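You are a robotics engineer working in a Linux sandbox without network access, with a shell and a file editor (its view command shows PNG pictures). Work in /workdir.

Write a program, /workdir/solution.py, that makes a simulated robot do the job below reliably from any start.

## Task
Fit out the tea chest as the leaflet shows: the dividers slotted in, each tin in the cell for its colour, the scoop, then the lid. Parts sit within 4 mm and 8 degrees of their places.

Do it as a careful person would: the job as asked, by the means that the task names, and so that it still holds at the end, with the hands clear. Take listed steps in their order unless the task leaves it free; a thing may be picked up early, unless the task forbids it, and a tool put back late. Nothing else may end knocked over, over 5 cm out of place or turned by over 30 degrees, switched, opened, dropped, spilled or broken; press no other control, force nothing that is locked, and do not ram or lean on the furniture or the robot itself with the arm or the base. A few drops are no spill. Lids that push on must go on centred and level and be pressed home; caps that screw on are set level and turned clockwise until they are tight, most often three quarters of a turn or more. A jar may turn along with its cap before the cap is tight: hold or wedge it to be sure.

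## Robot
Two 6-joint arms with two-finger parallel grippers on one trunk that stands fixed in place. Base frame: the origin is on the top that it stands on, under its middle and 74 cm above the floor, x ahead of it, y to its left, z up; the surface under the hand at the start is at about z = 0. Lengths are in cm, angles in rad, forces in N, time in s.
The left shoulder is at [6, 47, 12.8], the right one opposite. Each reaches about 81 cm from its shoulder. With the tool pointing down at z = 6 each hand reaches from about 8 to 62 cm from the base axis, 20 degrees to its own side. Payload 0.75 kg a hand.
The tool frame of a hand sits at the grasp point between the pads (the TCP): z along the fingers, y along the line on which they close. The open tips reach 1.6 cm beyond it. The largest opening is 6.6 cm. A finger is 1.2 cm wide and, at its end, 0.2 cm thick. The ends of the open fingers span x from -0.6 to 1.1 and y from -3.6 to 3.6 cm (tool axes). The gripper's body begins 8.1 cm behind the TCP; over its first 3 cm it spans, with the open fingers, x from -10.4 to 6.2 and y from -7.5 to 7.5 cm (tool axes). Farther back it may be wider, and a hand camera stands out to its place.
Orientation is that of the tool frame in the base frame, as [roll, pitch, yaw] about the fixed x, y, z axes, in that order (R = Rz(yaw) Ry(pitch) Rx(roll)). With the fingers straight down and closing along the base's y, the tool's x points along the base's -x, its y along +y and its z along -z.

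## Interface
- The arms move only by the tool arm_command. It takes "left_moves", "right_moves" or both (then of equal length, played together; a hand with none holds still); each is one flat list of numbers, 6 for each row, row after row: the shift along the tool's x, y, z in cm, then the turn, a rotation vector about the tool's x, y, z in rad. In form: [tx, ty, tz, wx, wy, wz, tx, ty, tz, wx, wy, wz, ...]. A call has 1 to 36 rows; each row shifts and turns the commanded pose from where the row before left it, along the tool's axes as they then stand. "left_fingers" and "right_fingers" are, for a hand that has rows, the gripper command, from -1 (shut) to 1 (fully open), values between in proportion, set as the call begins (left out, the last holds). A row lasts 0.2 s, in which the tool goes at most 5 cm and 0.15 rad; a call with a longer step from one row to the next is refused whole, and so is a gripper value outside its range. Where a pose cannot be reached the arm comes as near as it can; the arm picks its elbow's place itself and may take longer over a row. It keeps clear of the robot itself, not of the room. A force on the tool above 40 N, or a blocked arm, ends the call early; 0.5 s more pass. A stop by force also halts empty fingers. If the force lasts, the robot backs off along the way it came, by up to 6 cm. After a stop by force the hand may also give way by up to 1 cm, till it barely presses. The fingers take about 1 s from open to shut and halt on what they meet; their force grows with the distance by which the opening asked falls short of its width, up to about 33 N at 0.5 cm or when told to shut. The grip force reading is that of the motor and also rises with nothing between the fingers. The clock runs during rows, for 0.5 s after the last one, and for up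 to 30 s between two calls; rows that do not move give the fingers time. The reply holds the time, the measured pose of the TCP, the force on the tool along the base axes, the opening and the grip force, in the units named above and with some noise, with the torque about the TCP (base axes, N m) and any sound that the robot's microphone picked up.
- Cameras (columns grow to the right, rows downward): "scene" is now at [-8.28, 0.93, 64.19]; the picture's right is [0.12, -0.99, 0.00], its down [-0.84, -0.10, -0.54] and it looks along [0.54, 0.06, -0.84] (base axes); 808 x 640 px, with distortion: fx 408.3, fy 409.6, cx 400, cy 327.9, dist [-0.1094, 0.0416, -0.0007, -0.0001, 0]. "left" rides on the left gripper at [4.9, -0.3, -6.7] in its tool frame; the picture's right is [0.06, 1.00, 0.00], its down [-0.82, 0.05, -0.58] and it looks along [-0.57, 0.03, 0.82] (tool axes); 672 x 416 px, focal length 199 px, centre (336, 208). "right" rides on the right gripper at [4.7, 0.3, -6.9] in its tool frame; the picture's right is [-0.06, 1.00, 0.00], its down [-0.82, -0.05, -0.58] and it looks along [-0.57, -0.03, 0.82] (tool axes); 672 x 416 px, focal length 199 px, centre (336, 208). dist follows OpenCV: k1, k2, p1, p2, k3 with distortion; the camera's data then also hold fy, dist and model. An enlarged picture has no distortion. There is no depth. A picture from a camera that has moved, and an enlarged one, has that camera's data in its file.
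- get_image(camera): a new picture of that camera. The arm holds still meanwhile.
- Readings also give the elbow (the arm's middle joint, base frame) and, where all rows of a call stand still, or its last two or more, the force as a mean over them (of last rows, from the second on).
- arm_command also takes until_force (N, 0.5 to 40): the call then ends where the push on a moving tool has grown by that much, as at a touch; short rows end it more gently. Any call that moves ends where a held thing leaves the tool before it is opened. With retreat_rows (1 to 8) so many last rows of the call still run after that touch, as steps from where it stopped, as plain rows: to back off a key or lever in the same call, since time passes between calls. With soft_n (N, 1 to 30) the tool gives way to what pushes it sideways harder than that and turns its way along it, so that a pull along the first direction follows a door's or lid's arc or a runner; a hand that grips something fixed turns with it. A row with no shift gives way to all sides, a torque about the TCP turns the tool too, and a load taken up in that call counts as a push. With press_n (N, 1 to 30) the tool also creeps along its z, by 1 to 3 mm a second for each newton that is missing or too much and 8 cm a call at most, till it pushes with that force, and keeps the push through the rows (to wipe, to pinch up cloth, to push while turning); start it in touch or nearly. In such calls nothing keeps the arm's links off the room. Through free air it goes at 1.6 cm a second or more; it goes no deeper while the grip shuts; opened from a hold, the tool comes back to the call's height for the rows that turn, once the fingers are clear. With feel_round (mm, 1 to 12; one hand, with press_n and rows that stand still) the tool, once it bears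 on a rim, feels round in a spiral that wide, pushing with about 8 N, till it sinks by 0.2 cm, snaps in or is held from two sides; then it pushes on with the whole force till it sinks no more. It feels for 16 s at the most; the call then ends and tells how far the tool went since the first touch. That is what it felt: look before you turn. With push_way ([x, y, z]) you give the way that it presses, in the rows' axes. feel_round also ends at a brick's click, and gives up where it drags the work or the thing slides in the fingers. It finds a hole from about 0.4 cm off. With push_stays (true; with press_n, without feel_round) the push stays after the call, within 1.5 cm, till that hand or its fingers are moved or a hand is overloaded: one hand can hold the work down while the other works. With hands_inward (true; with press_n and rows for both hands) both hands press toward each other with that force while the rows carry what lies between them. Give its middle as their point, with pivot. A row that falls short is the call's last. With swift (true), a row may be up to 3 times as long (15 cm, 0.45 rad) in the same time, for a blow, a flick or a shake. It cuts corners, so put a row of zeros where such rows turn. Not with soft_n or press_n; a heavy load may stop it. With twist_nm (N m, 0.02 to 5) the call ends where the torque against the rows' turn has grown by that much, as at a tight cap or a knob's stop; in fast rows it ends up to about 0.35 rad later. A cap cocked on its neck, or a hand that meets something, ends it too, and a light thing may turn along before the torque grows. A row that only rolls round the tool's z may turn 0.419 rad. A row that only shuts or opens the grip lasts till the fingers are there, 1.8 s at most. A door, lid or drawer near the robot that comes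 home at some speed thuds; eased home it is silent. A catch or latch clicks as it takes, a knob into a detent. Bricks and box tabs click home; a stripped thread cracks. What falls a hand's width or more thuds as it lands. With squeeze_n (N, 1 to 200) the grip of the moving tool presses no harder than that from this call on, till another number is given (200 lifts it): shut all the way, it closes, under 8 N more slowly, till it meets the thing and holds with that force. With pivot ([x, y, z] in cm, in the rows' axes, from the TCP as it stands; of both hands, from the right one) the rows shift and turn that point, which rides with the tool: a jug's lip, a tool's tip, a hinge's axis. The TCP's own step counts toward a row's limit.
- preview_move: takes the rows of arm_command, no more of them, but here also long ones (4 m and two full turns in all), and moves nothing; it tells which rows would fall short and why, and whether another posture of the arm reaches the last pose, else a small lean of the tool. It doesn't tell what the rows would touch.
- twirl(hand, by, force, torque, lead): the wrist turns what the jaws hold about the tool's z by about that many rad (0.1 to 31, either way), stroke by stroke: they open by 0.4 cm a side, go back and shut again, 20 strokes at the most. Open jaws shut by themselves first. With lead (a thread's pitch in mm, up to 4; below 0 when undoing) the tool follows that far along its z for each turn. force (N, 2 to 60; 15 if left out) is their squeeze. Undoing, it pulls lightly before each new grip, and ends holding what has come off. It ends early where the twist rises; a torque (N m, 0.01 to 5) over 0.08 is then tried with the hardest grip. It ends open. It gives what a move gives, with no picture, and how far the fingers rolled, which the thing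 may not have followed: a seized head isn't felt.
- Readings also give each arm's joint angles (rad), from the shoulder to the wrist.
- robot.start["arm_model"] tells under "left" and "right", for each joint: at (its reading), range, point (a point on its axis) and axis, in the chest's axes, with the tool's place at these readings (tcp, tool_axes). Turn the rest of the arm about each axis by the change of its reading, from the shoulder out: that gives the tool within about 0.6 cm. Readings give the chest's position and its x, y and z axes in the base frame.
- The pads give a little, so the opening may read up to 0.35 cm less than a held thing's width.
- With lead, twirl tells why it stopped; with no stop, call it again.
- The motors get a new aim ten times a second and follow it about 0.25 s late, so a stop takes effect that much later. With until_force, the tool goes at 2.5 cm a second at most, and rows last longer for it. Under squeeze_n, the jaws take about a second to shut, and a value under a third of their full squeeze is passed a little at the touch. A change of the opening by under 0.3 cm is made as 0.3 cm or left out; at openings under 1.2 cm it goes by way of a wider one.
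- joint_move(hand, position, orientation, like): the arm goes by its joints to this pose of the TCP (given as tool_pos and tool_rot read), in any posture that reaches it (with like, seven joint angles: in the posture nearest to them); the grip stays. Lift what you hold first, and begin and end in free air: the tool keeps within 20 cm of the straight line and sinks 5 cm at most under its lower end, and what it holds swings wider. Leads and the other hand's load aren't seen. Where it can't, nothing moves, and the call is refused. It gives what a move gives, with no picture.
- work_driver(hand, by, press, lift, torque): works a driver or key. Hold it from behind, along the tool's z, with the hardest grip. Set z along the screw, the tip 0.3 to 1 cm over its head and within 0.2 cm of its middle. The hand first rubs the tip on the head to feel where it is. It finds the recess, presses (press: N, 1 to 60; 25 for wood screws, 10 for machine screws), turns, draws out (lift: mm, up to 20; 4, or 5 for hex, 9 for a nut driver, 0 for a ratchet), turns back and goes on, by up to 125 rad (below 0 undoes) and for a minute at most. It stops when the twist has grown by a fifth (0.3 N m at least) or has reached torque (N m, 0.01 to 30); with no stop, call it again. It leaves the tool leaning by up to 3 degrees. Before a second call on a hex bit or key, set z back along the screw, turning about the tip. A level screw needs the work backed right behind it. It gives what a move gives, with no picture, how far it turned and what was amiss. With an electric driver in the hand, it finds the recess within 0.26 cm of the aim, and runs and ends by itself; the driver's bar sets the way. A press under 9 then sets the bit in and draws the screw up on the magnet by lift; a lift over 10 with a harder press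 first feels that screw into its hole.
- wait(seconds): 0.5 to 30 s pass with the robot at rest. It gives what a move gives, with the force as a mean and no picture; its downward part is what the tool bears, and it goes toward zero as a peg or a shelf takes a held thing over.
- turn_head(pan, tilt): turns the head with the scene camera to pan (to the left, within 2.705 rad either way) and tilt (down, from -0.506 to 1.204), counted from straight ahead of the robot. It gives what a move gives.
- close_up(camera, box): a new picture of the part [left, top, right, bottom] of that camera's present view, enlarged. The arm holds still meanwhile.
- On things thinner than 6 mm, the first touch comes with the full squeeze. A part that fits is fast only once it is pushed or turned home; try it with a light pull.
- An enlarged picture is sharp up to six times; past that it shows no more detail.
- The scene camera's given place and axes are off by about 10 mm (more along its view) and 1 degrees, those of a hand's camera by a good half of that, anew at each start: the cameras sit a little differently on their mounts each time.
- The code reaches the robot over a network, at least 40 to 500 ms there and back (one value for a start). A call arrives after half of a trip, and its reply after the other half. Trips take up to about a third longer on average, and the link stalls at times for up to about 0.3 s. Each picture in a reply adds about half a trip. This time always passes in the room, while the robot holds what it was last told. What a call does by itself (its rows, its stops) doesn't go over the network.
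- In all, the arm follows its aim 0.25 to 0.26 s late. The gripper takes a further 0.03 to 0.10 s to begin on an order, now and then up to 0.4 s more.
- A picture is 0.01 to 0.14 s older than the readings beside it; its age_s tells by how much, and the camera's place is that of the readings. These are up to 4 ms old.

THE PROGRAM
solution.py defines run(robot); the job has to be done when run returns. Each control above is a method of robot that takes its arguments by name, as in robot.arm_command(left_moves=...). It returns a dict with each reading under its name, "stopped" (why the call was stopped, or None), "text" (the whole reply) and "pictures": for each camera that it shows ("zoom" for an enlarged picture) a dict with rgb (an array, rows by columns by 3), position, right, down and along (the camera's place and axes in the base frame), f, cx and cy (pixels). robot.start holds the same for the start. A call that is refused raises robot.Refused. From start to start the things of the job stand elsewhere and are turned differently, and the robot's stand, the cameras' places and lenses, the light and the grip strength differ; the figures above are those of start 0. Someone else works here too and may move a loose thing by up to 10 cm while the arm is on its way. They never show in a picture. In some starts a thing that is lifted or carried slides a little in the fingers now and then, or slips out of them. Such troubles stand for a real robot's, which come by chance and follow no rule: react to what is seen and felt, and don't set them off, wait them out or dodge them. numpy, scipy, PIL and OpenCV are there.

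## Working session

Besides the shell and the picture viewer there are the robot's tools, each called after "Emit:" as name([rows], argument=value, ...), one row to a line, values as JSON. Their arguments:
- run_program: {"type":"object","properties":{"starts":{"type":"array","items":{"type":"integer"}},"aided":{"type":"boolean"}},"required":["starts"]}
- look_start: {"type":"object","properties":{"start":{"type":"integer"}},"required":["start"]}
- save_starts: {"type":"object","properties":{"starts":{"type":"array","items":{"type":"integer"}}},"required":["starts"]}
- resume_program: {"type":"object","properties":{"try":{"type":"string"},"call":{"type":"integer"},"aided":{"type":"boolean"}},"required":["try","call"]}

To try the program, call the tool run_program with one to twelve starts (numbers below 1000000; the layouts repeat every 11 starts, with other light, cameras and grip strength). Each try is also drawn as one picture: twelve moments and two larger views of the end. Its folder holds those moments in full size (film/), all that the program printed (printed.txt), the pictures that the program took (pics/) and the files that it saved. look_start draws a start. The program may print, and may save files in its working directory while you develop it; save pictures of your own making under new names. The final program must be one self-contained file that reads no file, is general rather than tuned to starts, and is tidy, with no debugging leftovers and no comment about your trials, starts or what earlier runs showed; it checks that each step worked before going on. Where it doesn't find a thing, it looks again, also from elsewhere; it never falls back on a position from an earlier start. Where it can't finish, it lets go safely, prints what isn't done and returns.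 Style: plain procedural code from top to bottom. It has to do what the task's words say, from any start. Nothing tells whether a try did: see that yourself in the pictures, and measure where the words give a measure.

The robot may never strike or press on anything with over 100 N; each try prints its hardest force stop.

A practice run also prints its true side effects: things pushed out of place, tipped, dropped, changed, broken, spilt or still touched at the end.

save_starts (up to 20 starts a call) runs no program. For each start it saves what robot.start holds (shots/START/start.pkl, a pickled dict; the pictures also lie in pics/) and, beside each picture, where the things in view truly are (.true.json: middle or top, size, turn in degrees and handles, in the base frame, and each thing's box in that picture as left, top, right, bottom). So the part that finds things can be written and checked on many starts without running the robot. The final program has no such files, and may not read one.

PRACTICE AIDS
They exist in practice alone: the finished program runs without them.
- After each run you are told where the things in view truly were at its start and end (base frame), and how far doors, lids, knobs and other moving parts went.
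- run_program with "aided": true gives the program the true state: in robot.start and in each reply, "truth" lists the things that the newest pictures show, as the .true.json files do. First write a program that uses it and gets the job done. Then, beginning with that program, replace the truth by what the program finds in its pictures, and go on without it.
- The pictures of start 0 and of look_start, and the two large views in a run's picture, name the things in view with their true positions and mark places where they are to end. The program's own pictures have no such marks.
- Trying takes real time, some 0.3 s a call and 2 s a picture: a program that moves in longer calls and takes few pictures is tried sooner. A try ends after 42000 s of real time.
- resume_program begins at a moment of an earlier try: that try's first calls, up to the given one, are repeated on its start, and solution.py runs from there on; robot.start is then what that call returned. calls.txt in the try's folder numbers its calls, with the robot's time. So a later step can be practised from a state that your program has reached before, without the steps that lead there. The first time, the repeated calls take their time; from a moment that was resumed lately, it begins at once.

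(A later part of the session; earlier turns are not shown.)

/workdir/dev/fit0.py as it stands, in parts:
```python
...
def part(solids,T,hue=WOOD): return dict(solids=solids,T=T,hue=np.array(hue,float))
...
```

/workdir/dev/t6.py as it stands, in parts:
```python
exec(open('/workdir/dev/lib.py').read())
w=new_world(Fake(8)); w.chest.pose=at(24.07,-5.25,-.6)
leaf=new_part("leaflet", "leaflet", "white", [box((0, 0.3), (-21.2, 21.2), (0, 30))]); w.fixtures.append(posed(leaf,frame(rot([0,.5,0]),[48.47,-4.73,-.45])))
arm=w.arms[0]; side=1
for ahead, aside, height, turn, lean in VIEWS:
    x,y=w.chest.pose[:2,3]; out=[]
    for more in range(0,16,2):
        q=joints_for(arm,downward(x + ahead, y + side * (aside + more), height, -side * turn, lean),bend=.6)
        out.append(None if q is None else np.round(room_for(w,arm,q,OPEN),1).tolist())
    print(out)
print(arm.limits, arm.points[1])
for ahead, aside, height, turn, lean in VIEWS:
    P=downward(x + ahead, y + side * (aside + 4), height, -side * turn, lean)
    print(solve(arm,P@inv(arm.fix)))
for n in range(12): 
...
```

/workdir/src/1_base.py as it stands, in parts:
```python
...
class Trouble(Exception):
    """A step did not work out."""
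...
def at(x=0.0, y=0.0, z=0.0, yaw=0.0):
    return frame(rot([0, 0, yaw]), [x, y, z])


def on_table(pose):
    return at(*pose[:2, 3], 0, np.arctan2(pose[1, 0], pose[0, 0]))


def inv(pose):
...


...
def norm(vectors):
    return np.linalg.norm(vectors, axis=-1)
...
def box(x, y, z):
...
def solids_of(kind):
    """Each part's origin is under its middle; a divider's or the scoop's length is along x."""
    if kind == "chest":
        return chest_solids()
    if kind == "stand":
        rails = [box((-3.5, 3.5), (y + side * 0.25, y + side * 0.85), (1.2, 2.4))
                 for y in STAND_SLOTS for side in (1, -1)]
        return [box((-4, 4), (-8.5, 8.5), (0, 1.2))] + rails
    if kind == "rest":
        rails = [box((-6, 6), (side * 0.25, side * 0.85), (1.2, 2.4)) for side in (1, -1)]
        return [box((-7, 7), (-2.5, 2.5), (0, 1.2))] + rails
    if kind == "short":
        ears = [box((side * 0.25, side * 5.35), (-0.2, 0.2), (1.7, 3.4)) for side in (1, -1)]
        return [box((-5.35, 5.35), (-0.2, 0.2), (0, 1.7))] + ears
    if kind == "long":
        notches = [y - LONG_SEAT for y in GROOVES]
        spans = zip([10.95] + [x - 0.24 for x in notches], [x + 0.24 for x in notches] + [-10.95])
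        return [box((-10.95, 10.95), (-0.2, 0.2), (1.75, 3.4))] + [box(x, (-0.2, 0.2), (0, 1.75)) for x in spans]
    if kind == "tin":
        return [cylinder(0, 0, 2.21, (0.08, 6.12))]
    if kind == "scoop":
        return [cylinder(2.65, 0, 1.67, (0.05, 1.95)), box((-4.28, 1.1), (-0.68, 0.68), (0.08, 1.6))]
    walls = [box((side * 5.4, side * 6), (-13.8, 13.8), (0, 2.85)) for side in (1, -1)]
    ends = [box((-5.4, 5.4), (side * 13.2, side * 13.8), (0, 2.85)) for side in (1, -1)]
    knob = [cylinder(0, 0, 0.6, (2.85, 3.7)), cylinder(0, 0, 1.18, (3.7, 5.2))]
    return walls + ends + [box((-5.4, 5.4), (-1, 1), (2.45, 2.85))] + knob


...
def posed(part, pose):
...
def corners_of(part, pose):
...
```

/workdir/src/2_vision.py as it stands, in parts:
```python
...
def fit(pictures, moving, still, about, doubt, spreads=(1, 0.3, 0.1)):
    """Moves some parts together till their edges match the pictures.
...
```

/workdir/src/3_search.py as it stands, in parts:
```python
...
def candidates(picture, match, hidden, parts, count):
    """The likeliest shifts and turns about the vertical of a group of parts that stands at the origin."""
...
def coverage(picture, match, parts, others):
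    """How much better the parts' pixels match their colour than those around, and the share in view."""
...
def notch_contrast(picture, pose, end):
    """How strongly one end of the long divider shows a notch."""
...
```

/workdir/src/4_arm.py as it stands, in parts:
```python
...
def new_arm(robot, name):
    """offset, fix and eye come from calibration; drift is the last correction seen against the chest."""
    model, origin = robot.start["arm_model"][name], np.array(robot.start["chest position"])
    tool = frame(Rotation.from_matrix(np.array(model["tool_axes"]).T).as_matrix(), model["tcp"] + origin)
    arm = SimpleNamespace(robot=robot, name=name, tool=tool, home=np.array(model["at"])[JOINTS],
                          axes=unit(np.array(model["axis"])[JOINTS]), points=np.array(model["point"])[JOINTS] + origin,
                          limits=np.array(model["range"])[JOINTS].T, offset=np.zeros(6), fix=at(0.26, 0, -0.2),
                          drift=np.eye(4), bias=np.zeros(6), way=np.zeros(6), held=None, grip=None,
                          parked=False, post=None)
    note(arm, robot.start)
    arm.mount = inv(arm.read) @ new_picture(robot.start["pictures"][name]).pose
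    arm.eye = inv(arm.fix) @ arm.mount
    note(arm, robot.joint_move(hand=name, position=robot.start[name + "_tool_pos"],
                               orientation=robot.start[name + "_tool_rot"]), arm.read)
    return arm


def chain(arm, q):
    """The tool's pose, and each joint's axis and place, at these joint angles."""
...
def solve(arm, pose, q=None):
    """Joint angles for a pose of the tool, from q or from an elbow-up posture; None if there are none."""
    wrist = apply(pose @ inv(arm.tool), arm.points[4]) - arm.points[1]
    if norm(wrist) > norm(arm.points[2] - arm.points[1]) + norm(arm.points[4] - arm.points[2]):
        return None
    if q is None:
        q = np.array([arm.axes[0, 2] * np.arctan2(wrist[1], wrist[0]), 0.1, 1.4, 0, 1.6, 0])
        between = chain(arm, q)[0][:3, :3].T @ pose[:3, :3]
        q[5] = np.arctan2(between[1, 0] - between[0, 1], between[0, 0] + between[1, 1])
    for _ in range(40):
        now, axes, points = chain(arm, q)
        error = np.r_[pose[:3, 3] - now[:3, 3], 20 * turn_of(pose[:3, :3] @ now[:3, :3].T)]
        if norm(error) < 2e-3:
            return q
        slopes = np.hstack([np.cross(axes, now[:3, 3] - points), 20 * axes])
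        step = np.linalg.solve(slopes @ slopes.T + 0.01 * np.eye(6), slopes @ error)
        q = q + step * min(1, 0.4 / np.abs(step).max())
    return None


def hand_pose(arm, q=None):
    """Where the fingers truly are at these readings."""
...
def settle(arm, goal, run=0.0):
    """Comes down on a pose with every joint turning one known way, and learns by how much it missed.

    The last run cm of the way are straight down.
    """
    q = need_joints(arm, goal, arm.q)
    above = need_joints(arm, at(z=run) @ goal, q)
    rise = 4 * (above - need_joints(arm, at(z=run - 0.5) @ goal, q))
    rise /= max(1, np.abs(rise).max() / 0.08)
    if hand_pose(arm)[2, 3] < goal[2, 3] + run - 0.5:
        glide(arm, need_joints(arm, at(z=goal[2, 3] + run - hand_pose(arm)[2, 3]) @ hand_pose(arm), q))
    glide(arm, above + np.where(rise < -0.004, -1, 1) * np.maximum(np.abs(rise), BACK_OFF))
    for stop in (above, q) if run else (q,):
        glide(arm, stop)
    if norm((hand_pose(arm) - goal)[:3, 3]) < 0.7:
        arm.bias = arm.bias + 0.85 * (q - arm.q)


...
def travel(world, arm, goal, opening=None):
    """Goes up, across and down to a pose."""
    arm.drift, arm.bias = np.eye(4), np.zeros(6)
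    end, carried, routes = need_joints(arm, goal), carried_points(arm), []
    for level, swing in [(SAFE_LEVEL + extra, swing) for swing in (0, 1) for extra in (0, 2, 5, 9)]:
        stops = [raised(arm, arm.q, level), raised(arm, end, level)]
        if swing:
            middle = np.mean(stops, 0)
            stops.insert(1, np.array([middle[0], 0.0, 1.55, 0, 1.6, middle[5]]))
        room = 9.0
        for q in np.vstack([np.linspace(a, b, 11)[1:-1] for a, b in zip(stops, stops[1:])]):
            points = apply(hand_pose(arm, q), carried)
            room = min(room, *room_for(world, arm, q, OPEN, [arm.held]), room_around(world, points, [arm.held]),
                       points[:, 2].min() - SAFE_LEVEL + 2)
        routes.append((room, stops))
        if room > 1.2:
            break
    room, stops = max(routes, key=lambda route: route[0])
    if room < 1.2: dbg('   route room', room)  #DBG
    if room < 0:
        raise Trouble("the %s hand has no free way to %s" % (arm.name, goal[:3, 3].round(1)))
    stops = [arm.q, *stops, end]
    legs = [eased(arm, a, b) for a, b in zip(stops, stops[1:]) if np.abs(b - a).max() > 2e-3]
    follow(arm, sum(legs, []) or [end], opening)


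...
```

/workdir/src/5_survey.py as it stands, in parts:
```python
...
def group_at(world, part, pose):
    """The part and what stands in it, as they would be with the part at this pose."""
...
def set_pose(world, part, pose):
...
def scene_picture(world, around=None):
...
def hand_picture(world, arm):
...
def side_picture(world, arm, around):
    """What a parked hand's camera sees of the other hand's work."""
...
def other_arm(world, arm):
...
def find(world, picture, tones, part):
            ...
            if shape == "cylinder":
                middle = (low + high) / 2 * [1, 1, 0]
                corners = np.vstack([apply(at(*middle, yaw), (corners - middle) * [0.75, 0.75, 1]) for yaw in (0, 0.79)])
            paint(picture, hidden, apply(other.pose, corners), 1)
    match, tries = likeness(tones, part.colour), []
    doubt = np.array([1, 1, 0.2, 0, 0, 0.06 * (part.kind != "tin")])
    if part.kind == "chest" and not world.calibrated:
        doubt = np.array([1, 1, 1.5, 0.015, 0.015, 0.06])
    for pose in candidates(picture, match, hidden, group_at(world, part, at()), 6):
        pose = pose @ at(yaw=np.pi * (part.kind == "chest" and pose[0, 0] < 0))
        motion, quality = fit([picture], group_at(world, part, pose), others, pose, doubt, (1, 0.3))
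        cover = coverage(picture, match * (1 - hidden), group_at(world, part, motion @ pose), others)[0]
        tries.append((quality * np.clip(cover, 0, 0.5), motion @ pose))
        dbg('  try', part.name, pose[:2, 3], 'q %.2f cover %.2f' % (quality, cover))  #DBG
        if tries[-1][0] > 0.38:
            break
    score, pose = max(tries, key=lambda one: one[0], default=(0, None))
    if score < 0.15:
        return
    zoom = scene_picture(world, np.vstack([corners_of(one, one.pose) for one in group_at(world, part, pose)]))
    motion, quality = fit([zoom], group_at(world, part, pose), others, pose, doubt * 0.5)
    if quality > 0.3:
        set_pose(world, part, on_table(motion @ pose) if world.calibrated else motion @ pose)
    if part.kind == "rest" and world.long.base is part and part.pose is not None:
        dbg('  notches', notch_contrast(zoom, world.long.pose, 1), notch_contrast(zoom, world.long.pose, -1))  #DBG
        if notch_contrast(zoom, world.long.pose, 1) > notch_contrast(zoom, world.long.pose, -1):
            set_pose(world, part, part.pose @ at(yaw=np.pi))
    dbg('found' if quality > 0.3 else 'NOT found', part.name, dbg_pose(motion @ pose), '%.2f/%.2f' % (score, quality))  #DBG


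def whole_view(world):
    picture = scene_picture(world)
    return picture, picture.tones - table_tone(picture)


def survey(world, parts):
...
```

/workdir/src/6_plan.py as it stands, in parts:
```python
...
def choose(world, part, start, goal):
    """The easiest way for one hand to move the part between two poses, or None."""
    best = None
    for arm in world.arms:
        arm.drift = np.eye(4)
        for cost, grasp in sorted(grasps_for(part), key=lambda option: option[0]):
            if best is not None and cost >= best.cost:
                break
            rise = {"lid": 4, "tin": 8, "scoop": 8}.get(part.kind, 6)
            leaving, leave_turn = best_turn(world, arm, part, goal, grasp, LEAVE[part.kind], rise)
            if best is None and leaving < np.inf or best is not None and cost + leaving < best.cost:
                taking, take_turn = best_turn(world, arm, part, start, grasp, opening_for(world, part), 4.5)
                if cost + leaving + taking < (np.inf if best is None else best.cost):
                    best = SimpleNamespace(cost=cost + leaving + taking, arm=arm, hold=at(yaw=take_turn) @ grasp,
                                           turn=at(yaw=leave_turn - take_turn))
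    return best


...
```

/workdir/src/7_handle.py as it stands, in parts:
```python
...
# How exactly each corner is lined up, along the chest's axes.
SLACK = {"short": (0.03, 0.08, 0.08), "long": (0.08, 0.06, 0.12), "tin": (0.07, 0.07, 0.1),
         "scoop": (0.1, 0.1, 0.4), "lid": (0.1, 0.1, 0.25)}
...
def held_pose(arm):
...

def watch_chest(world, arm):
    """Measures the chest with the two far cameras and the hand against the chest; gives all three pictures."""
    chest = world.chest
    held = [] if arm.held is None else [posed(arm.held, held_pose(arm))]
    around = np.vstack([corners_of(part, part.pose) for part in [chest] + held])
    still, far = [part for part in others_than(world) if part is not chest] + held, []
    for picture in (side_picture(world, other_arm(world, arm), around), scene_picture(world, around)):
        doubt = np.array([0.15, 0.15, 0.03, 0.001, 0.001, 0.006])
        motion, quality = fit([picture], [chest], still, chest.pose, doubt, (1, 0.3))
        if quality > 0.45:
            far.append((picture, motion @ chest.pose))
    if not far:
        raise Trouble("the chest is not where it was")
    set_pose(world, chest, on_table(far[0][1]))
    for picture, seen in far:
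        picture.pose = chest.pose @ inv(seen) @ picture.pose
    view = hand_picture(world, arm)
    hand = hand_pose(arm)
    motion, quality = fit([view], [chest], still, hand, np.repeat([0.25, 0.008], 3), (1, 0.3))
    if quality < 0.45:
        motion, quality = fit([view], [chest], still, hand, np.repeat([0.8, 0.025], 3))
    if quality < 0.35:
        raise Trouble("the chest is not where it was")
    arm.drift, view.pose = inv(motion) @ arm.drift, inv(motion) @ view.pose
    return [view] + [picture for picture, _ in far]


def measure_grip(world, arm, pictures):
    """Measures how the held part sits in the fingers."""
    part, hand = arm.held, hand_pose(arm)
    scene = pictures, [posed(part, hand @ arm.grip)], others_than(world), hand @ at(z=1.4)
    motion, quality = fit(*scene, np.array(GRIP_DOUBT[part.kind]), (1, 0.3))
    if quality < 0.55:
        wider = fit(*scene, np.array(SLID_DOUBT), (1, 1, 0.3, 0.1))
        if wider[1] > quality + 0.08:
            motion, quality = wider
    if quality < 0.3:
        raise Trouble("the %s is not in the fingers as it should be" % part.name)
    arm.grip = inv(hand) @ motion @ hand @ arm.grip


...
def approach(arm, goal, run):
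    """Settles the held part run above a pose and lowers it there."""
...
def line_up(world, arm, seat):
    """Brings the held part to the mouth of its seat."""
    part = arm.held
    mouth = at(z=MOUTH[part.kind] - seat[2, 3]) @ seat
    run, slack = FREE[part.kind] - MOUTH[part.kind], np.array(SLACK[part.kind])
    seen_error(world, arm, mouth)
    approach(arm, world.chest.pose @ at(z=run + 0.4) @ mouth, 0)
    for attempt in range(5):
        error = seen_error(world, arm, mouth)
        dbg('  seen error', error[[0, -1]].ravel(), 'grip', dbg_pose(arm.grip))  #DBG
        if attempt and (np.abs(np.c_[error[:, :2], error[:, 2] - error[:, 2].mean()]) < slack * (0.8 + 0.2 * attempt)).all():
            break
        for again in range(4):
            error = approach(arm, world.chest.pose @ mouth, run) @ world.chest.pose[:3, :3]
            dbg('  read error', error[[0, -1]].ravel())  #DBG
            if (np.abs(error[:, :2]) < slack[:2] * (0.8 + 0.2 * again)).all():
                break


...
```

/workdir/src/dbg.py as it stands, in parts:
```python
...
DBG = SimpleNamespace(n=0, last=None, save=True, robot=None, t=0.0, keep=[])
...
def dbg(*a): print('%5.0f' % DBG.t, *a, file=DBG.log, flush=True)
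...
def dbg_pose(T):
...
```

```bash
cd /workdir && python3 - <<'E'
def sub(f,a,b):
    s=open(f).read(); assert s.count(a)==1,(f,a,s.count(a)); open(f,'w').write(s.replace(a,b))
sub('src/4_arm.py','''        between = chain(arm, q)[0][:3, :3].T @ pose[:3, :3]
        q[5] = np.arctan2(between[1, 0] - between[0, 1], between[0, 0] + between[1, 1])
''','''        now, axes, _ = chain(arm, q)
        between = now[:3, :3].T @ pose[:3, :3]
        q[5] = axes[5] @ now[:3, 2] * np.arctan2(between[1, 0] - between[0, 1], between[0, 0] + between[1, 1])
''')
sub('src/1_base.py','''(side * 0.25, side * 0.85), (1.2, 2.4)) for side in (1, -1)]
        return [box((-7, 7), (-2.5, 2.5), (0, 1.2))] + rails''','''(side * 0.25, side * 0.85), (1.08, 2.28)) for side in (1, -1)]
        return [box((-7.05, 7.05), (-2.42, 2.42), (0, 1.08))] + rails''')
v='src/5_survey.py'
s=open(v).read()
a=s.index('    for pose in candidates(picture'); b=s.index('def whole_view')
s=s[:a]+'''    for pose in candidates(picture, match, hidden, group_at(world, part, at()), 6):
        pose = pose @ at(yaw=np.pi * (part.kind == "chest" and pose[0, 0] < 0))
        motion, quality = fit([picture], group_at(world, part, pose), others, pose, doubt, (1, 0.3))
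        cover = coverage(picture, match * (1 - hidden), group_at(world, part, motion @ pose), others)[0]
        tries.append((quality * np.clip(cover, 0, 0.5), motion @ pose))
        dbg('  try', part.name, pose[:2, 3], 'q %.2f cover %.2f' % (quality, cover))  #DBG
        if quality > 0.85 and cover > 0.45:
            break
    tries.sort(key=lambda one: -one[0])
    closer = []
    for score, pose in tries[:3]:
        if score > max(0.15, 0.75 * tries[0][0]):
            zoom = scene_picture(world, np.vstack([corners_of(one, one.pose) for one in group_at(world, part, pose)]))
            motion, quality = fit([zoom], group_at(world, part, pose), others, pose, doubt * 0.5)
            closer.append((quality * score ** 0.5, quality, motion @ pose, zoom))
    _, quality, pose, zoom = max(closer, key=lambda one: one[0], default=(0, 0, None, None))
    dbg('found' if quality > 0.3 else 'NOT found', part.name, pose is None or dbg_pose(pose), '%.2f/%.2f' % (tries[0][0] if tries else 0, quality))  #DBG
    if quality < 0.3:
        return
    set_pose(world, part, on_table(pose) if world.calibrated else pose)
    if part.kind == "rest" and world.long.base is part:
        dbg('  notches', notch_contrast(zoom, world.long.pose, 1), notch_contrast(zoom, world.long.pose, -1))  #DBG
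        if notch_contrast(zoom, world.long.pose, 1) > notch_contrast(zoom, world.long.pose, -1):
            set_pose(world, part, part.pose @ at(yaw=np.pi))


'''+s[b:]
open(v,'w').write(s)
h='src/7_handle.py'
s=open(h).read()
a=s.index('def watch_chest'); b=s.index('def measure_grip')
s=s[:a]+'''def watch_chest(world, arm):
    """Measures the chest with the two far cameras and the hand against the chest; gives all three pictures."""
    chest = world.chest
    held = [] if arm.held is None else [posed(arm.held, held_pose(arm))]
    around = np.vstack([corners_of(part, part.pose) for part in [chest] + held])
    firm = [chest] + [part for part in world.shorts + [world.long] if part.base is chest]
    still, far = [part for part in world.parts if part.pose is not None and all(part is not one for one in firm)] + held, []
    for picture in (side_picture(world, other_arm(world, arm), around), scene_picture(world, around)):
        doubt = np.array([0.15, 0.15, 0.03, 0.001, 0.001, 0.006])
        motion, quality = fit([picture], firm, still, chest.pose, doubt, (1, 0.3))
        if quality > 0.45:
            far.append((picture, motion @ chest.pose))
    if not far:
        raise Trouble("the chest is not where it was")
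    set_pose(world, chest, on_table(far[0][1]))
    for picture, seen in far:
        picture.pose = chest.pose @ inv(seen) @ picture.pose
    view = hand_picture(world, arm)
    hand = hand_pose(arm)
    motion, quality = fit([view], firm, still, hand, np.repeat([0.25, 0.008], 3), (1, 0.3))
    if quality < 0.5 and not arm.sure:
        motion, quality = fit([view], firm, still, hand, np.repeat([0.8, 0.025], 3))
    if quality < 0.35 and not arm.sure:
        raise Trouble("the chest is not where it was")
    if quality > 0.5 or not arm.sure:
        arm.drift, view.pose, arm.sure = inv(motion) @ arm.drift, inv(motion) @ view.pose, True
    return [view] + [picture for picture, _ in far]


'''+s[b:]
open(h,'w').write(s)
sub(h,'"short": (0.03, 0.08, 0.08)','"short": (0.042, 0.09, 0.09)')
sub(h,'"tin": (0.07, 0.07, 0.1)','"tin": (0.1, 0.1, 0.1)')
sub(h,'''        if attempt and (np.abs(np.c_[error[:, :2], error[:, 2] - error[:, 2].mean()]) < slack * (0.8 + 0.2 * attempt)).all():
            break
        for again in range(4):
            error = approach(arm, world.chest.pose @ mouth, run) @ world.chest.pose[:3, :3]''','''        if attempt and (np.abs(np.c_[error[:, :2], error[:, 2] - error[:, 2].mean()]) < slack * (0.8 + 0.2 * attempt)).all():
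            break
        for again in range(4):
            error = approach(arm, world.chest.pose @ mouth, run) @ world.chest.pose[:3, :3]''')
a='src/4_arm.py'
sub(a,'parked=False, post=None)','sure=False, parked=False, post=None)')
sub(a,'arm.drift, arm.bias = np.eye(4), np.zeros(6)','arm.drift, arm.bias, arm.sure = np.eye(4), np.zeros(6), False')
sub(a,'''    if norm((hand_pose(arm) - goal)[:3, 3]) < 0.7:
        arm.bias = arm.bias + 0.85 * (q - arm.q)''','''    miss = norm((hand_pose(arm) - goal)[:3, 3])
    if miss < 0.7:
        arm.bias = arm.bias + (0.85 if miss > 0.15 else 0.5) * (q - arm.q)''')
sub('src/6_plan.py','        arm.drift = np.eye(4)\n','        arm.drift, arm.sure = np.eye(4), False\n')
E
python3 dev/t6.py | head -16 | tail -7; python3 build.py
cat > dev/sum.py <<'E'
import sys,glob,re
for d in sorted(glob.glob('/workdir/runs/%s*'%sys.argv[1])):
    L=open(d+'/log.txt').read().split('\n'); out=[]; t0=None
    for l in L:
        w=l.split()
        if len(w)<2: continue
        if w[1]=='PLAN': t0=int(w[0]); arm=('L' if ' left ' in l else 'R'); n=0
        if w[1]=='stage': n+=1
        if w[1]=='PLACED': out.append('%s%s:%d/%d'%(arm,w[2][:3],int(w[0])-t0,n))
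        if w[1] in('TROUBLE','TRUTH','displaced','NOT','glide','route') : out.append('\n   ['+re.sub(' +',' ',l.strip())[:110]+']')
    print(d.split('/')[-1],' '.join(out))
E
```

```text
[1.18 0.35 1.36 0.   1.43 1.18]
[ 1.48  0.28  1.58 -0.41  1.35  1.79]
[ 1.3   0.32  1.53 -0.16  1.09  0.66]
[ 1.    0.02  1.96  0.25  0.88 -0.73]
[ 1.06  0.28  1.44 -0.01  1.57 -0.04]
[1.15 0.32 1.51 0.11 1.41 0.82]
[ 1.34 -0.05  1.9  -0.08  1.22  0.86]
1527 lines
```

Emit:
run_program(starts=[33,25,26,27,28,29,30,31,32,24], aided=true)

```text
start 33: the program ran to its end; ended at 1284 s after 750 calls; force stops 0; side effects: none; picture: runs/021_start33/film.png
truly, at the start (base frame, cm): short divider middle [43.8, -10.9, 2.9], turned 2.0 degrees; short divider middle [43.9, -15.3, 2.9], turned 2.0 degrees; short divider middle [44.0, -19.7, 2.9], turned 2.0 degrees; short divider middle [44.1, -24.1, 2.9], turned 2.0 degrees; long divider middle [45.6, 12.5, 2.9], turned -79.0 degrees; black tea tin middle [36.9, 61.3, 3.1], turned -42.0 degrees; green tea tin middle [42.4, 38.8, 3.1], turned -24.0 degrees; red tea tin middle [43.7, 30.9, 3.1], turned 131.0 degrees; yellow tea tin middle [12.9, 28.2, 3.1], turned -177.0 degrees; blue tea tin middle [29.7, 34.0, 3.1], turned 61.0 degrees; white tea tin middle [54.8, 40.9, 3.1], turned -14.0 degrees; purple tea tin middle [39.2, 50.1, 3.1], turned -91.0 degrees; orange tea tin middle [29.4, 50.2, 3.1], turned 143.0 degrees; tea scoop middle [45.3, -4.8, 1.0], turned -103.0 degrees; chest lid middle [20.5, -22.6, 2.7], turned -122.0 degrees; divider stand middle [44.0, -17.5, 1.2], turned -88.0 degrees
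truly, at the end (base frame, cm): short divider middle [30.5, 17.8, 2.7], turned 0.0 degrees; short divider middle [30.5, 12.6, 2.7], turned 0.0 degrees; short divider middle [30.6, 7.4, 2.7], turned 0.0 degrees; short divider middle [30.6, 2.2, 2.7], turned 0.0 degrees; long divider middle [30.5, 12.2, 2.7], turned -90.0 degrees; black tea tin middle [33.3, 20.4, 4.1], turned 169.0 degrees; green tea tin middle [33.1, 15.3, 4.1], turned -39.0 degrees; red tea tin middle [33.2, 10.0, 4.1], turned 132.0 degrees; yellow tea tin middle [33.1, 4.8, 4.1], turned -131.0 degrees; blue tea tin middle [28.0, 20.4, 4.1], turned 46.0 degrees; white tea tin middle [28.0, 15.0, 4.1], turned -26.0 degrees; purple tea tin middle [28.1, 10.1, 4.1], turned -120.0 degrees; orange tea tin middle [28.0, 4.9, 4.1], turned 113.0 degrees; tea scoop middle [30.6, -0.3, 2.0], turned -90.0 degrees; chest lid middle [30.5, 10.0, 7.7], turned 90.0 degrees; divider stand middle [44.0, -17.6, 1.2], turned -90.0 degrees

start 25: the program ran to its end; ended at 1612 s after 895 calls; force stops 0; side effects: none; picture: runs/021_start25/film.png
truly, at the start (base frame, cm): short divider middle [47.9, -24.7, 2.9], turned -31.0 degrees; short divider middle [45.7, -28.5, 2.9], turned -31.0 degrees; short divider middle [43.4, -32.2, 2.9], turned -31.0 degrees; short divider middle [41.1, -36.0, 2.9], turned -31.0 degrees; long divider middle [44.3, -2.5, 2.9], turned -110.0 degrees; black tea tin middle [41.0, 33.8, 3.1], turned -142.0 degrees; green tea tin middle [20.3, 33.1, 3.1], turned -126.0 degrees; red tea tin middle [28.6, 36.2, 3.1], turned 77.0 degrees; yellow tea tin middle [10.1, 19.6, 3.1], turned 44.0 degrees; blue tea tin middle [24.6, 15.2, 3.1], turned -36.0 degrees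; white tea tin middle [35.2, 23.4, 3.1], turned -37.0 degrees; purple tea tin middle [36.9, 14.9, 3.1], turned 13.0 degrees; orange tea tin middle [10.3, 7.4, 3.1], turned 148.0 degrees; tea scoop middle [16.6, -9.4, 1.0], turned -152.0 degrees; chest lid middle [24.9, -38.5, 2.7], turned -73.0 degrees; tea chest middle [30.5, -5.0, 3.0], turned -90.0 degrees
truly, at the end (base frame, cm): short divider middle [30.6, -12.8, 2.7], turned 0.0 degrees; short divider middle [30.6, -7.5, 2.7], turned 0.0 degrees; short divider middle [30.5, -2.4, 2.7], turned 0.0 degrees; short divider middle [30.6, 2.8, 2.7], turned 0.0 degrees; long divider middle [30.6, -2.8, 2.7], turned -90.0 degrees; black tea tin middle [33.3, 5.3, 4.1], turned 99.0 degrees; green tea tin middle [33.2, 0.1, 4.1], turned -112.0 degrees; red tea tin middle [33.2, -4.8, 4.1], turned 77.0 degrees; yellow tea tin middle [33.0, -10.1, 4.1], turned 90.0 degrees; blue tea tin middle [28.0, 5.5, 4.1], turned -21.0 degrees; white tea tin middle [28.0, 0.1, 4.1], turned -21.0 degrees; purple tea tin middle [27.9, -5.0, 4.1], turned 14.0 degrees; orange tea tin middle [28.1, -9.9, 4.1], turned 57.0 degrees; tea scoop middle [30.5, -15.3, 2.0], turned -90.0 degrees; chest lid middle [30.5, -5.0, 7.7], turned -90.0 degrees; divider stand middle [44.5, -30.4, 1.2], turned -123.0 degrees

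start 26: the program ran to its end; ended at 1494 s after 907 calls; force stops 0; side effects: none; picture: runs/021_start26/film.png
truly, at the start (base frame, cm): short divider middle [44.5, -9.8, 2.9], turned 2.0 degrees; short divider middle [44.6, -14.2, 2.9], turned 2.0 degrees; short divider middle [44.8, -18.6, 2.9], turned 2.0 degrees; short divider middle [44.9, -23.0, 2.9], turned 2.0 degrees; long divider middle [45.2, 5.0, 2.9], turned -103.0 degrees; black tea tin middle [45.8, 48.1, 3.1], turned 53.0 degrees; green tea tin middle [42.2, 33.8, 3.1], turned 172.0 degrees; red tea tin middle [20.1, 29.6, 3.1], turned -162.0 degrees; yellow tea tin middle [10.5, 15.9, 3.1], turned -111.0 degrees; blue tea tin middle [25.3, 42.3, 3.1], turned -167.0 degrees; white tea tin middle [56.2, 40.6, 3.1], turned -136.0 degrees; purple tea tin middle [36.2, 56.2, 3.1], turned 127.0 degrees; orange tea tin middle [32.7, 34.3, 3.1], turned 109.0 degrees; tea scoop middle [43.9, -36.0, 1.0], turned -139.0 degrees; chest lid middle [26.2, -20.6, 2.7], turned -108.0 degrees; divider stand middle [44.7, -16.4, 1.2], turned -88.0 degrees
truly, at the end (base frame, cm): short divider middle [30.5, 17.8, 2.7], turned 0.0 degrees; short divider middle [30.6, 12.6, 2.7], turned 0.0 degrees; short divider middle [30.6, 7.5, 2.7], turned 0.0 degrees; short divider middle [30.5, 2.2, 2.7], turned 0.0 degrees; long divider middle [30.6, 12.2, 2.7], turned -90.0 degrees; black tea tin middle [33.3, 20.4, 4.1], turned -82.0 degrees; green tea tin middle [33.2, 15.1, 4.1], turned 159.0 degrees; red tea tin middle [33.1, 10.0, 4.1], turned -89.0 degrees; yellow tea tin middle [33.3, 4.9, 4.1], turned -65.0 degrees; blue tea tin middle [27.8, 20.3, 4.1], turned 163.0 degrees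; white tea tin middle [28.2, 15.1, 4.1], turned -165.0 degrees; purple tea tin middle [28.0, 10.1, 4.1], turned 83.0 degrees; orange tea tin middle [27.9, 5.1, 4.1], turned 110.0 degrees; tea scoop middle [30.5, -0.1, 2.0], turned -89.0 degrees; chest lid middle [30.6, 10.1, 7.7], turned 90.0 degrees; lid middle [66.0, 62.0, 10.0], turned -78.0 degrees
trying again: the red tin is not where it was

start 27: the program ran to its end; ended at 1437 s after 806 calls; force stops 0; side effects: none; picture: runs/021_start27/film.png
truly, at the start (base frame, cm): short divider middle [41.4, -13.3, 2.9], turned 22.0 degrees; short divider middle [43.0, -17.4, 2.9], turned 22.0 degrees; short divider middle [44.7, -21.5, 2.9], turned 22.0 degrees; short divider middle [46.3, -25.5, 2.9], turned 22.0 degrees; long divider middle [44.5, 12.1, 2.9], turned -102.0 degrees; black tea tin middle [28.9, 51.0, 3.1], turned 69.0 degrees; green tea tin middle [52.2, 41.2, 3.1], turned 28.0 degrees; red tea tin middle [45.9, 29.5, 3.1], turned 122.0 degrees; yellow tea tin middle [38.2, 29.8, 3.1], turned -77.0 degrees; blue tea tin middle [11.2, 15.7, 3.1], turned -139.0 degrees; white tea tin middle [29.3, 35.9, 3.1], turned -55.0 degrees; purple tea tin middle [21.2, 50.0, 3.1], turned -98.0 degrees; orange tea tin middle [44.3, 41.7, 3.1], turned 83.0 degrees; tea scoop middle [43.6, -3.2, 1.0], turned -93.0 degrees; chest lid middle [19.7, -22.3, 2.7], turned 81.0 degrees; tea chest middle [30.5, 10.0, 3.0], turned -90.0 degrees
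truly, at the end (base frame, cm): short divider middle [30.5, 2.4, 2.7], turned 0.0 degrees; short divider middle [30.5, 7.6, 2.7], turned 0.0 degrees; short divider middle [30.5, 12.8, 2.7], turned 0.0 degrees; short divider middle [30.5, 18.0, 2.7], turned 0.0 degrees; long divider middle [30.5, 12.4, 2.7], turned -90.0 degrees; black tea tin middle [33.3, 20.6, 4.1], turned -68.0 degrees; green tea tin middle [33.1, 15.4, 4.1], turned -1.0 degrees; red tea tin middle [33.2, 10.0, 4.1], turned 126.0 degrees; yellow tea tin middle [33.2, 5.1, 4.1], turned -82.0 degrees; blue tea tin middle [28.1, 20.6, 4.1], turned -96.0 degrees; white tea tin middle [28.1, 15.4, 4.1], turned -56.0 degrees; purple tea tin middle [27.9, 10.3, 4.1], turned -157.0 degrees; orange tea tin middle [28.0, 5.1, 4.1], turned 69.0 degrees; tea scoop middle [30.7, -0.2, 2.0], turned -91.0 degrees; chest lid middle [30.5, 10.2, 7.7], turned -90.0 degrees; divider stand middle [43.9, -19.7, 1.2], turned -69.0 degrees

start 28: the program ran to its end; ended at 1233 s after 777 calls; force stops 0; side effects: none; picture: runs/021_start28/film.png
truly, at the start (base frame, cm): short divider middle [43.7, -23.5, 2.9], turned 7.0 degrees; short divider middle [44.2, -27.9, 2.9], turned 7.0 degrees; short divider middle [44.7, -32.3, 2.9], turned 7.0 degrees; short divider middle [45.2, -36.7, 2.9], turned 7.0 degrees; long divider middle [46.0, 1.6, 2.9], turned -83.0 degrees; black tea tin middle [30.7, 35.8, 3.1], turned -98.0 degrees; green tea tin middle [20.3, 36.4, 3.1], turned -31.0 degrees; red tea tin middle [32.2, 25.3, 3.1], turned 126.0 degrees; yellow tea tin middle [58.5, 21.6, 3.1], turned 169.0 degrees; blue tea tin middle [43.4, 27.0, 3.1], turned 85.0 degrees; white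 tea tin middle [45.8, 19.0, 3.1], turned -131.0 degrees; purple tea tin middle [18.0, 8.8, 3.1], turned -180.0 degrees; orange tea tin middle [41.3, 45.5, 3.1], turned -65.0 degrees; tea scoop middle [45.2, -14.1, 1.0], turned -82.0 degrees; chest lid middle [22.6, -24.4, 2.7], turned 1.0 degrees; tea chest middle [30.5, 0.0, 3.0], turned -90.0 degrees
truly, at the end (base frame, cm): short divider middle [30.5, 7.7, 2.7], turned 0.0 degrees; short divider middle [30.5, 2.5, 2.7], turned -1.0 degrees; short divider middle [30.5, -2.7, 2.7], turned 0.0 degrees; short divider middle [30.5, -7.9, 2.7], turned 0.0 degrees; long divider middle [30.5, 2.1, 2.7], turned -90.0 degrees; black tea tin middle [33.3, 10.2, 4.1], turned 142.0 degrees; green tea tin middle [33.3, 4.9, 4.1], turned -46.0 degrees; red tea tin middle [33.1, -0.2, 4.1], turned 141.0 degrees; yellow tea tin middle [33.1, -5.4, 4.1], turned -176.0 degrees; blue tea tin middle [28.0, 10.2, 4.1], turned 69.0 degrees; white tea tin middle [28.0, 4.9, 4.1], turned -131.0 degrees; purple tea tin middle [27.9, -0.2, 4.1], turned -134.0 degrees; orange tea tin middle [28.1, -5.1, 4.1], turned -98.0 degrees; tea scoop middle [30.5, -10.3, 2.0], turned -90.0 degrees; chest lid middle [30.5, -0.1, 7.7], turned -90.0 degrees; divider stand middle [44.5, -30.3, 1.2], turned -84.0 degrees
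trying again: the lid is not where it was

start 29: the program ran to its end; ended at 1326 s after 747 calls; force stops 0; side effects: none; picture: runs/021_start29/film.png
truly, at the start (base frame, cm): short divider middle [45.4, -19.9, 2.9], turned -7.0 degrees; short divider middle [44.9, -24.2, 2.9], turned -7.0 degrees; short divider middle [44.3, -28.6, 2.9], turned -7.0 degrees; short divider middle [43.7, -32.9, 2.9], turned -7.0 degrees; long divider middle [46.4, 0.9, 2.9], turned -79.0 degrees; black tea tin middle [50.6, 31.5, 3.1], turned -126.0 degrees; green tea tin middle [13.2, 30.6, 3.1], turned 23.0 degrees; red tea tin middle [32.7, 21.6, 3.1], turned 5.0 degrees; yellow tea tin middle [17.0, -2.8, 3.1], turned 126.0 degrees; blue tea tin middle [38.9, 32.7, 3.1], turned 141.0 degrees; white tea tin middle [6.6, 10.7, 3.1], turned 36.0 degrees; purple tea tin middle [26.1, 23.2, 3.1], turned 170.0 degrees; orange tea tin middle [40.9, 43.9, 3.1], turned 119.0 degrees; tea scoop middle [44.4, -14.0, 1.0], turned -90.0 degrees; chest lid middle [25.7, -34.9, 2.7], turned -67.0 degrees; tea chest middle [30.5, 0.0, 3.0], turned -90.0 degrees
truly, at the end (base frame, cm): short divider middle [30.5, 7.8, 2.7], turned 0.0 degrees; short divider middle [30.6, 2.6, 2.7], turned 0.0 degrees; short divider middle [30.6, -2.6, 2.7], turned 0.0 degrees; short divider middle [30.6, -7.8, 2.7], turned 0.0 degrees; long divider middle [30.6, 2.2, 2.7], turned -90.0 degrees; black tea tin middle [33.3, 10.4, 4.1], turned 83.0 degrees; green tea tin middle [33.2, 5.3, 4.1], turned 52.0 degrees; red tea tin middle [33.3, 0.0, 4.1], turned 21.0 degrees; yellow tea tin middle [33.1, -5.4, 4.1], turned 81.0 degrees; blue tea tin middle [27.8, 10.3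, 4.1], turned 124.0 degrees; white tea tin middle [28.1, 5.2, 4.1], turned 95.0 degrees; purple tea tin middle [28.0, 0.0, 4.1], turned -175.0 degrees; orange tea tin middle [28.0, -5.0, 4.1], turned 87.0 degrees; tea scoop middle [30.7, -10.3, 2.0], turned -91.0 degrees; chest lid middle [30.6, 0.0, 7.7], turned 90.0 degrees; divider stand middle [44.5, -26.5, 1.2], turned -99.0 degrees
trying again: the black tin is not where it was

start 30: the program ran to its end; ended at 1097 s after 775 calls; force stops 0; side effects: none; picture: runs/021_start30/film.png
truly, at the start (base frame, cm): short divider middle [42.5, -28.9, 2.9], turned -14.0 degrees; short divider middle [41.4, -33.2, 2.9], turned -14.0 degrees; short divider middle [40.4, -37.5, 2.9], turned -14.0 degrees; short divider middle [39.4, -41.7, 2.9], turned -14.0 degrees; long divider middle [42.4, -2.2, 2.9], turned -98.0 degrees; black tea tin middle [48.7, 24.3, 3.1], turned 62.0 degrees; green tea tin middle [26.5, 41.5, 3.1], turned -97.0 degrees; red tea tin middle [11.0, 7.0, 3.1], turned -66.0 degrees; yellow tea tin middle [35.5, 17.3, 3.1], turned 39.0 degrees; blue tea tin middle [6.2, 28.4, 3.1], turned -76.0 degrees; white tea tin middle [37.0, 27.9, 3.1], turned 166.0 degrees; purple tea tin middle [23.0, 19.2, 3.1], turned 75.0 degrees; orange tea tin middle [10.0, 21.1, 3.1], turned -175.0 degrees; tea scoop middle [38.0, -19.6, 1.0], turned -107.0 degrees; chest lid middle [17.9, -27.7, 2.7], turned -1.0 degrees; tea chest middle [25.5, -5.0, 3.0], turned -90.0 degrees
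truly, at the end (base frame, cm): short divider middle [25.6, -12.9, 2.7], turned 0.0 degrees; short divider middle [25.6, -7.6, 2.7], turned 0.0 degrees; short divider middle [25.6, -2.4, 2.7], turned 0.0 degrees; short divider middle [25.6, 2.8, 2.7], turned 0.0 degrees; long divider middle [25.6, -2.9, 2.7], turned -90.0 degrees; black tea tin middle [28.4, 5.3, 4.1], turned -103.0 degrees; green tea tin middle [28.0, 0.0, 4.1], turned -111.0 degrees; red tea tin middle [28.2, -4.9, 4.1], turned -20.0 degrees; yellow tea tin middle [28.2, -10.3, 4.1], turned 53.0 degrees; blue tea tin middle [23.1, 5.3, 4.1], turned -33.0 degrees; white tea tin middle [23.0, 0.0, 4.1], turned 166.0 degrees; purple tea tin middle [22.9, -5.1, 4.1], turned 104.0 degrees; orange tea tin middle [23.0, -10.1, 4.1], turned -132.0 degrees; tea scoop middle [25.7, -15.2, 2.0], turned -90.0 degrees; chest lid middle [25.5, -5.0, 7.7], turned 90.0 degrees; divider stand middle [40.8, -35.5, 1.2], turned -104.0 degrees

start 31: the program ran to its end; ended at 1068 s after 729 calls; force stops 0; side effects: none; picture: runs/021_start31/film.png
truly, at the start (base frame, cm): short divider middle [41.6, -22.6, 2.9], turned -1.0 degrees; short divider middle [41.5, -27.0, 2.9], turned -1.0 degrees; short divider middle [41.4, -31.4, 2.9], turned -1.0 degrees; short divider middle [41.4, -35.8, 2.9], turned -1.0 degrees; long divider middle [46.5, 2.8, 2.9], turned -65.0 degrees; black tea tin middle [35.2, 39.9, 3.1], turned 53.0 degrees; green tea tin middle [20.3, 26.2, 3.1], turned -113.0 degrees; red tea tin middle [42.8, 29.9, 3.1], turned -86.0 degrees; yellow tea tin middle [31.0, 31.7, 3.1], turned 136.0 degrees; blue tea tin middle [48.5, 17.3, 3.1], turned -178.0 degrees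; white tea tin middle [50.9, 25.1, 3.1], turned 23.0 degrees; purple tea tin middle [27.3, 47.8, 3.1], turned -48.0 degrees; orange tea tin middle [11.1, 31.4, 3.1], turned 126.0 degrees; tea scoop middle [45.8, -14.8, 1.0], turned -95.0 degrees; chest lid middle [17.7, -25.1, 2.7], turned 170.0 degrees; tea chest middle [30.5, 0.0, 3.0], turned -90.0 degrees
truly, at the end (base frame, cm): short divider middle [30.5, 7.7, 2.7], turned 0.0 degrees; short divider middle [30.5, 2.5, 2.7], turned 0.0 degrees; short divider middle [30.5, -2.6, 2.7], turned 0.0 degrees; short divider middle [30.4, -7.9, 2.7], turned 0.0 degrees; long divider middle [30.5, 2.1, 2.7], turned -90.0 degrees; black tea tin middle [33.3, 10.3, 4.1], turned -67.0 degrees; green tea tin middle [33.1, 5.0, 4.1], turned -83.0 degrees; red tea tin middle [33.2, -0.1, 4.1], turned -86.0 degrees; yellow tea tin middle [33.2, -5.3, 4.1], turned 137.0 degrees; blue tea tin middle [27.9, 10.4, 4.1], turned -178.0 degrees; white tea tin middle [28.1, 5.0, 4.1], turned 23.0 degrees; purple tea tin middle [27.8, -0.1, 4.1], turned -86.0 degrees; orange tea tin middle [28.1, -5.0, 4.1], turned 168.0 degrees; tea scoop middle [30.4, -10.3, 2.0], turned -91.0 degrees; chest lid middle [30.5, 0.0, 7.7], turned 90.0 degrees; divider stand middle [41.5, -29.5, 1.2], turned -92.0 degrees
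trying again: stopped in row 7 (left hand): the held thing left the tool; the commanded pose is now the measured one
the purple tin has slipped out of the fingers

start 32: the program ran to its end; ended at 1072 s after 709 calls; force stops 0; side effects: none; picture: runs/021_start32/film.png
truly, at the start (base frame, cm): short divider middle [44.0, -25.2, 2.9], turned -19.0 degrees; short divider middle [42.5, -29.4, 2.9], turned -19.0 degrees; short divider middle [41.1, -33.5, 2.9], turned -19.0 degrees; short divider middle [39.7, -37.7, 2.9], turned -19.0 degrees; long divider middle [46.0, 5.8, 2.9], turned -99.0 degrees; black tea tin middle [27.0, 21.1, 3.1], turned 26.0 degrees; green tea tin middle [23.1, 44.0, 3.1], turned -73.0 degrees; red tea tin middle [11.9, 4.3, 3.1], turned -117.0 degrees; yellow tea tin middle [40.3, 23.6, 3.1], turned -58.0 degrees; blue tea tin middle [50.5, 29.8, 3.1], turned -85.0 degrees; white tea tin middle [20.7, 32.8, 3.1], turned 88.0 degrees; purple tea tin middle [58.9, 30.1, 3.1], turned -150.0 degrees; orange tea tin middle [37.8, 40.3, 3.1], turned -60.0 degrees; tea scoop middle [45.4, -10.8, 1.0], turned -93.0 degrees; chest lid middle [18.7, -27.1, 2.7], turned 0.0 degrees; tea chest middle [30.5, 0.0, 3.0], turned -90.0 degrees
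truly, at the end (base frame, cm): short divider middle [30.6, -8.2, 2.7], turned 0.0 degrees; short divider middle [30.6, -3.0, 2.7], turned 0.0 degrees; short divider middle [30.6, 2.2, 2.7], turned 0.0 degrees; short divider middle [30.6, 7.4, 2.7], turned 0.0 degrees; long divider middle [30.6, 1.8, 2.7], turned -90.0 degrees; black tea tin middle [33.3, 10.1, 4.1], turned -63.0 degrees; green tea tin middle [33.3, 4.6, 4.1], turned -105.0 degrees; red tea tin middle [33.2, -0.3, 4.1], turned -56.0 degrees; yellow tea tin middle [33.0, -5.8, 4.1], turned -57.0 degrees; blue tea tin middle [27.9, 10.1, 4.1], turned -131.0 degrees; white tea tin middle [28.1, 4.9, 4.1], turned 103.0 degrees; purple tea tin middle [28.0, -0.4, 4.1], turned -119.0 degrees; orange tea tin middle [28.2, -5.3, 4.1], turned -79.0 degrees; tea scoop middle [30.6, -10.6, 2.0], turned -90.0 degrees; chest lid middle [30.5, -0.4, 7.7], turned 90.0 degrees; divider stand middle [41.7, -31.7, 1.2], turned -111.0 degrees
trying again: the short divider does not sit in its place

start 24: the program ran to its end; ended at 1174 s after 701 calls; force stops 0; side effects: none; picture: runs/021_start24/film.png
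truly, at the start (base frame, cm): short divider middle [43.9, -23.0, 2.9], turned 2.0 degrees; short divider middle [44.1, -27.4, 2.9], turned 2.0 degrees; short divider middle [44.3, -31.8, 2.9], turned 2.0 degrees; short divider middle [44.4, -36.2, 2.9], turned 2.0 degrees; long divider middle [40.7, 3.4, 2.9], turned -91.0 degrees; black tea tin middle [29.8, 28.9, 3.1], turned 162.0 degrees; green tea tin middle [9.2, 24.1, 3.1], turned 23.0 degrees; red tea tin middle [56.7, 31.1, 3.1], turned 34.0 degrees; yellow tea tin middle [30.0, 20.2, 3.1], turned -144.0 degrees; blue tea tin middle [16.3, 3.0, 3.1], turned -38.0 degrees; white tea tin middle [16.2, 14.8, 3.1], turned -43.0 degrees; purple tea tin middle [42.4, 27.9, 3.1], turned -16.0 degrees; orange tea tin middle [53.5, 41.2, 3.1], turned -69.0 degrees; tea scoop middle [43.9, -13.9, 1.0], turned -83.0 degrees; chest lid middle [24.1, -37.7, 2.7], turned 120.0 degrees; tea chest middle [30.5, 0.0, 3.0], turned -90.0 degrees
truly, at the end (base frame, cm): short divider middle [30.6, 7.7, 2.7], turned 0.0 degrees; short divider middle [30.6, 2.5, 2.7], turned -1.0 degrees; short divider middle [30.6, -2.6, 2.7], turned 0.0 degrees; short divider middle [30.6, -7.9, 2.7], turned 0.0 degrees; long divider middle [30.6, 2.1, 2.7], turned -90.0 degrees; black tea tin middle [33.4, 10.4, 4.1], turned 75.0 degrees; green tea tin middle [33.2, 4.9, 4.1], turned 64.0 degrees; red tea tin middle [33.2, -0.2, 4.1], turned 20.0 degrees; yellow tea tin middle [33.1, -5.4, 4.1], turned -129.0 degrees; blue tea tin middle [28.0, 10.4, 4.1], turned -17.0 degrees; white tea tin middle [28.1, 5.0, 4.1], turned 2.0 degrees; purple tea tin middle [28.1, 0.0, 4.1], turned -17.0 degrees; orange tea tin middle [28.2, -5.0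, 4.1], turned -103.0 degrees; tea scoop middle [30.7, -10.3, 2.0], turned -91.0 degrees; chest lid middle [30.6, -0.1, 7.7], turned 90.0 degrees; divider stand middle [44.2, -29.9, 1.2], turned -89.0 degrees
trying again: stopped in row 5 (right hand): the held thing left the tool; the commanded pose is now the measured one
the lid has slipped out of the fingers
```

```bash
cd /workdir && cp -r src src_021
python3 dev/sum.py 021
```

```text
021_start24 Rsho:87/2 Rsho:64/2 Rsho:69/2 Rsho:72/2 Llon:77/3 Lyel:65/2 Lred:70/2 Lgre:60/2 Lbla:58/2 Lora:77/2 Lpur:66/2 Lwhi:61/2 Lblu:89/5 Rsco:66/2 
   [1080 TROUBLE stopped in row 5 (right hand): the held thing left the tool; the commanded pose is now the measur] 
   [1087 TRUTH chest lid [24.4, -37.8, 2.7] 119.0 0] Rlid:74/1
021_start25 Rsho:99/2 Rsho:74/2 Rsho:79/2 Rsho:77/2 Rlon:87/3 Lyel:85/2 Lred:70/2 Lgre:82/2 Lbla:63/2 Rora:74/2 Lpur:94/2 Lwhi:61/2 Lblu:237/14 Rsco:69/2 Rlid:269/10
021_start26 Rsho:91/2 Lsho:88/2 Rsho:78/2 Lsho:72/2 Rsho:151/4 Rsho:92/2 Llon:76/3 Lyel:60/2 
   [796 TROUBLE the red tin is not where it was] 
   [803 TRUTH red tea tin [17.0, 36.8, 3.1] -165.0 0] Lred:69/2 Lgre:71/2 Lbla:59/2 Lora:74/2 Lpur:66/2 Lwhi:55/2 Lblu:118/8 Rsco:79/2 Rlid:86/1
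021_start27 Rsho:105/2 Lsho:77/2 Rsho:79/2 Lsho:76/2 Rsho:73/2 Rsho:115/3 Llon:107/3 Lyel:65/2 Lred:62/2 Lgre:63/2 Lbla:63/2 Lora:72/2 Lpur:66/2 Lwhi:70/2 Lblu:92/5 Rsco:71/2 Rlid:79/1
021_start28 Rsho:115/4 Rsho:126/4 Rsho:59/2 Rsho:86/3 Llon:102/3 Lyel:72/2 Lred:54/2 Lgre:68/2 Lbla:61/2 Lora:62/2 Lpur:56/2 Lwhi:58/2 Lblu:56/2 Rsco:79/2 
   [1140 TROUBLE the lid is not where it was] 
   [1147 TRUTH chest lid [16.5, -24.4, 2.7] 1.0 0] Rlid:73/1
021_start29 Rsho:102/2 Rsho:85/2 Rsho:87/2 Rsho:83/2 Llon:94/3 Ryel:69/2 Lred:89/2 Lgre:95/2 
   [798 TROUBLE the black tin is not where it was] 
   [805 TRUTH black tea tin [54.5, 27.6, 3.1] -125.0 0] Lbla:67/2 Lora:73/2 Lpur:63/2 Lwhi:68/2 Lblu:66/2 Rsco:100/2 Rlid:72/1
021_start30 Rsho:129/5 Rsho:54/2 Rsho:137/6 Rsho:95/4 Rlon:65/3 Lyel:68/2 Lred:50/2 Lgre:52/2 Lbla:58/2 Lora:47/2 Lpur:47/2 Lwhi:48/2 Lblu:48/2 Rsco:73/2 Rlid:50/1
021_start31 Rsho:87/2 Rsho:81/4 Rsho:60/2 Rsho:55/2 Llon:78/3 Lyel:53/2 Lred:57/2 Lgre:59/2 Lbla:53/2 Lora:64/2 
   [741 TROUBLE stopped in row 7 (left hand): the held thing left the tool; the commanded pose is now the measured] 
   [748 TRUTH purple tea tin [27.0, 47.5, 3.1] -55.0 0] Lpur:52/2 Lwhi:51/2 Lblu:54/2 Rsco:81/2 Rlid:70/1
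021_start32 Rsho:82/3 Rsho:56/2 Rsho:54/2 Rsho:60/2 
   [320 TROUBLE the short divider does not sit in its place] 
   [333 TRUTH short divider [30.5, -7.8, 2.7] 0.0 0] 
   [333 TRUTH short divider [30.5, -2.6, 2.7] 0.0 0] 
   [333 TRUTH short divider [30.5, 2.6, 2.7] 0.0 0] 
   [333 TRUTH short divider [30.4, 7.7, 2.7] 0.0 0] Rsho:62/2 Llon:75/3 Lyel:56/2 Lred:55/2 
   [581 displaced white tin 0.13 1.00] Lgre:50/2 Lbla:54/2 Lora:53/2 Lpur:56/2 Lwhi:52/2 Lblu:63/2 Rsco:70/2 Rlid:69/3
021_start33 Rsho:107/2 Lsho:83/2 Rsho:78/2 Lsho:84/2 Rsho:76/2 Rsho:71/2 Llon:80/3 Lyel:56/2 Lred:71/2 Lgre:60/2 Lbla:60/2 Lora:60/2 Lpur:59/2 Lwhi:56/2 Lblu:56/2 Rsco:68/2 Rlid:64/1
```

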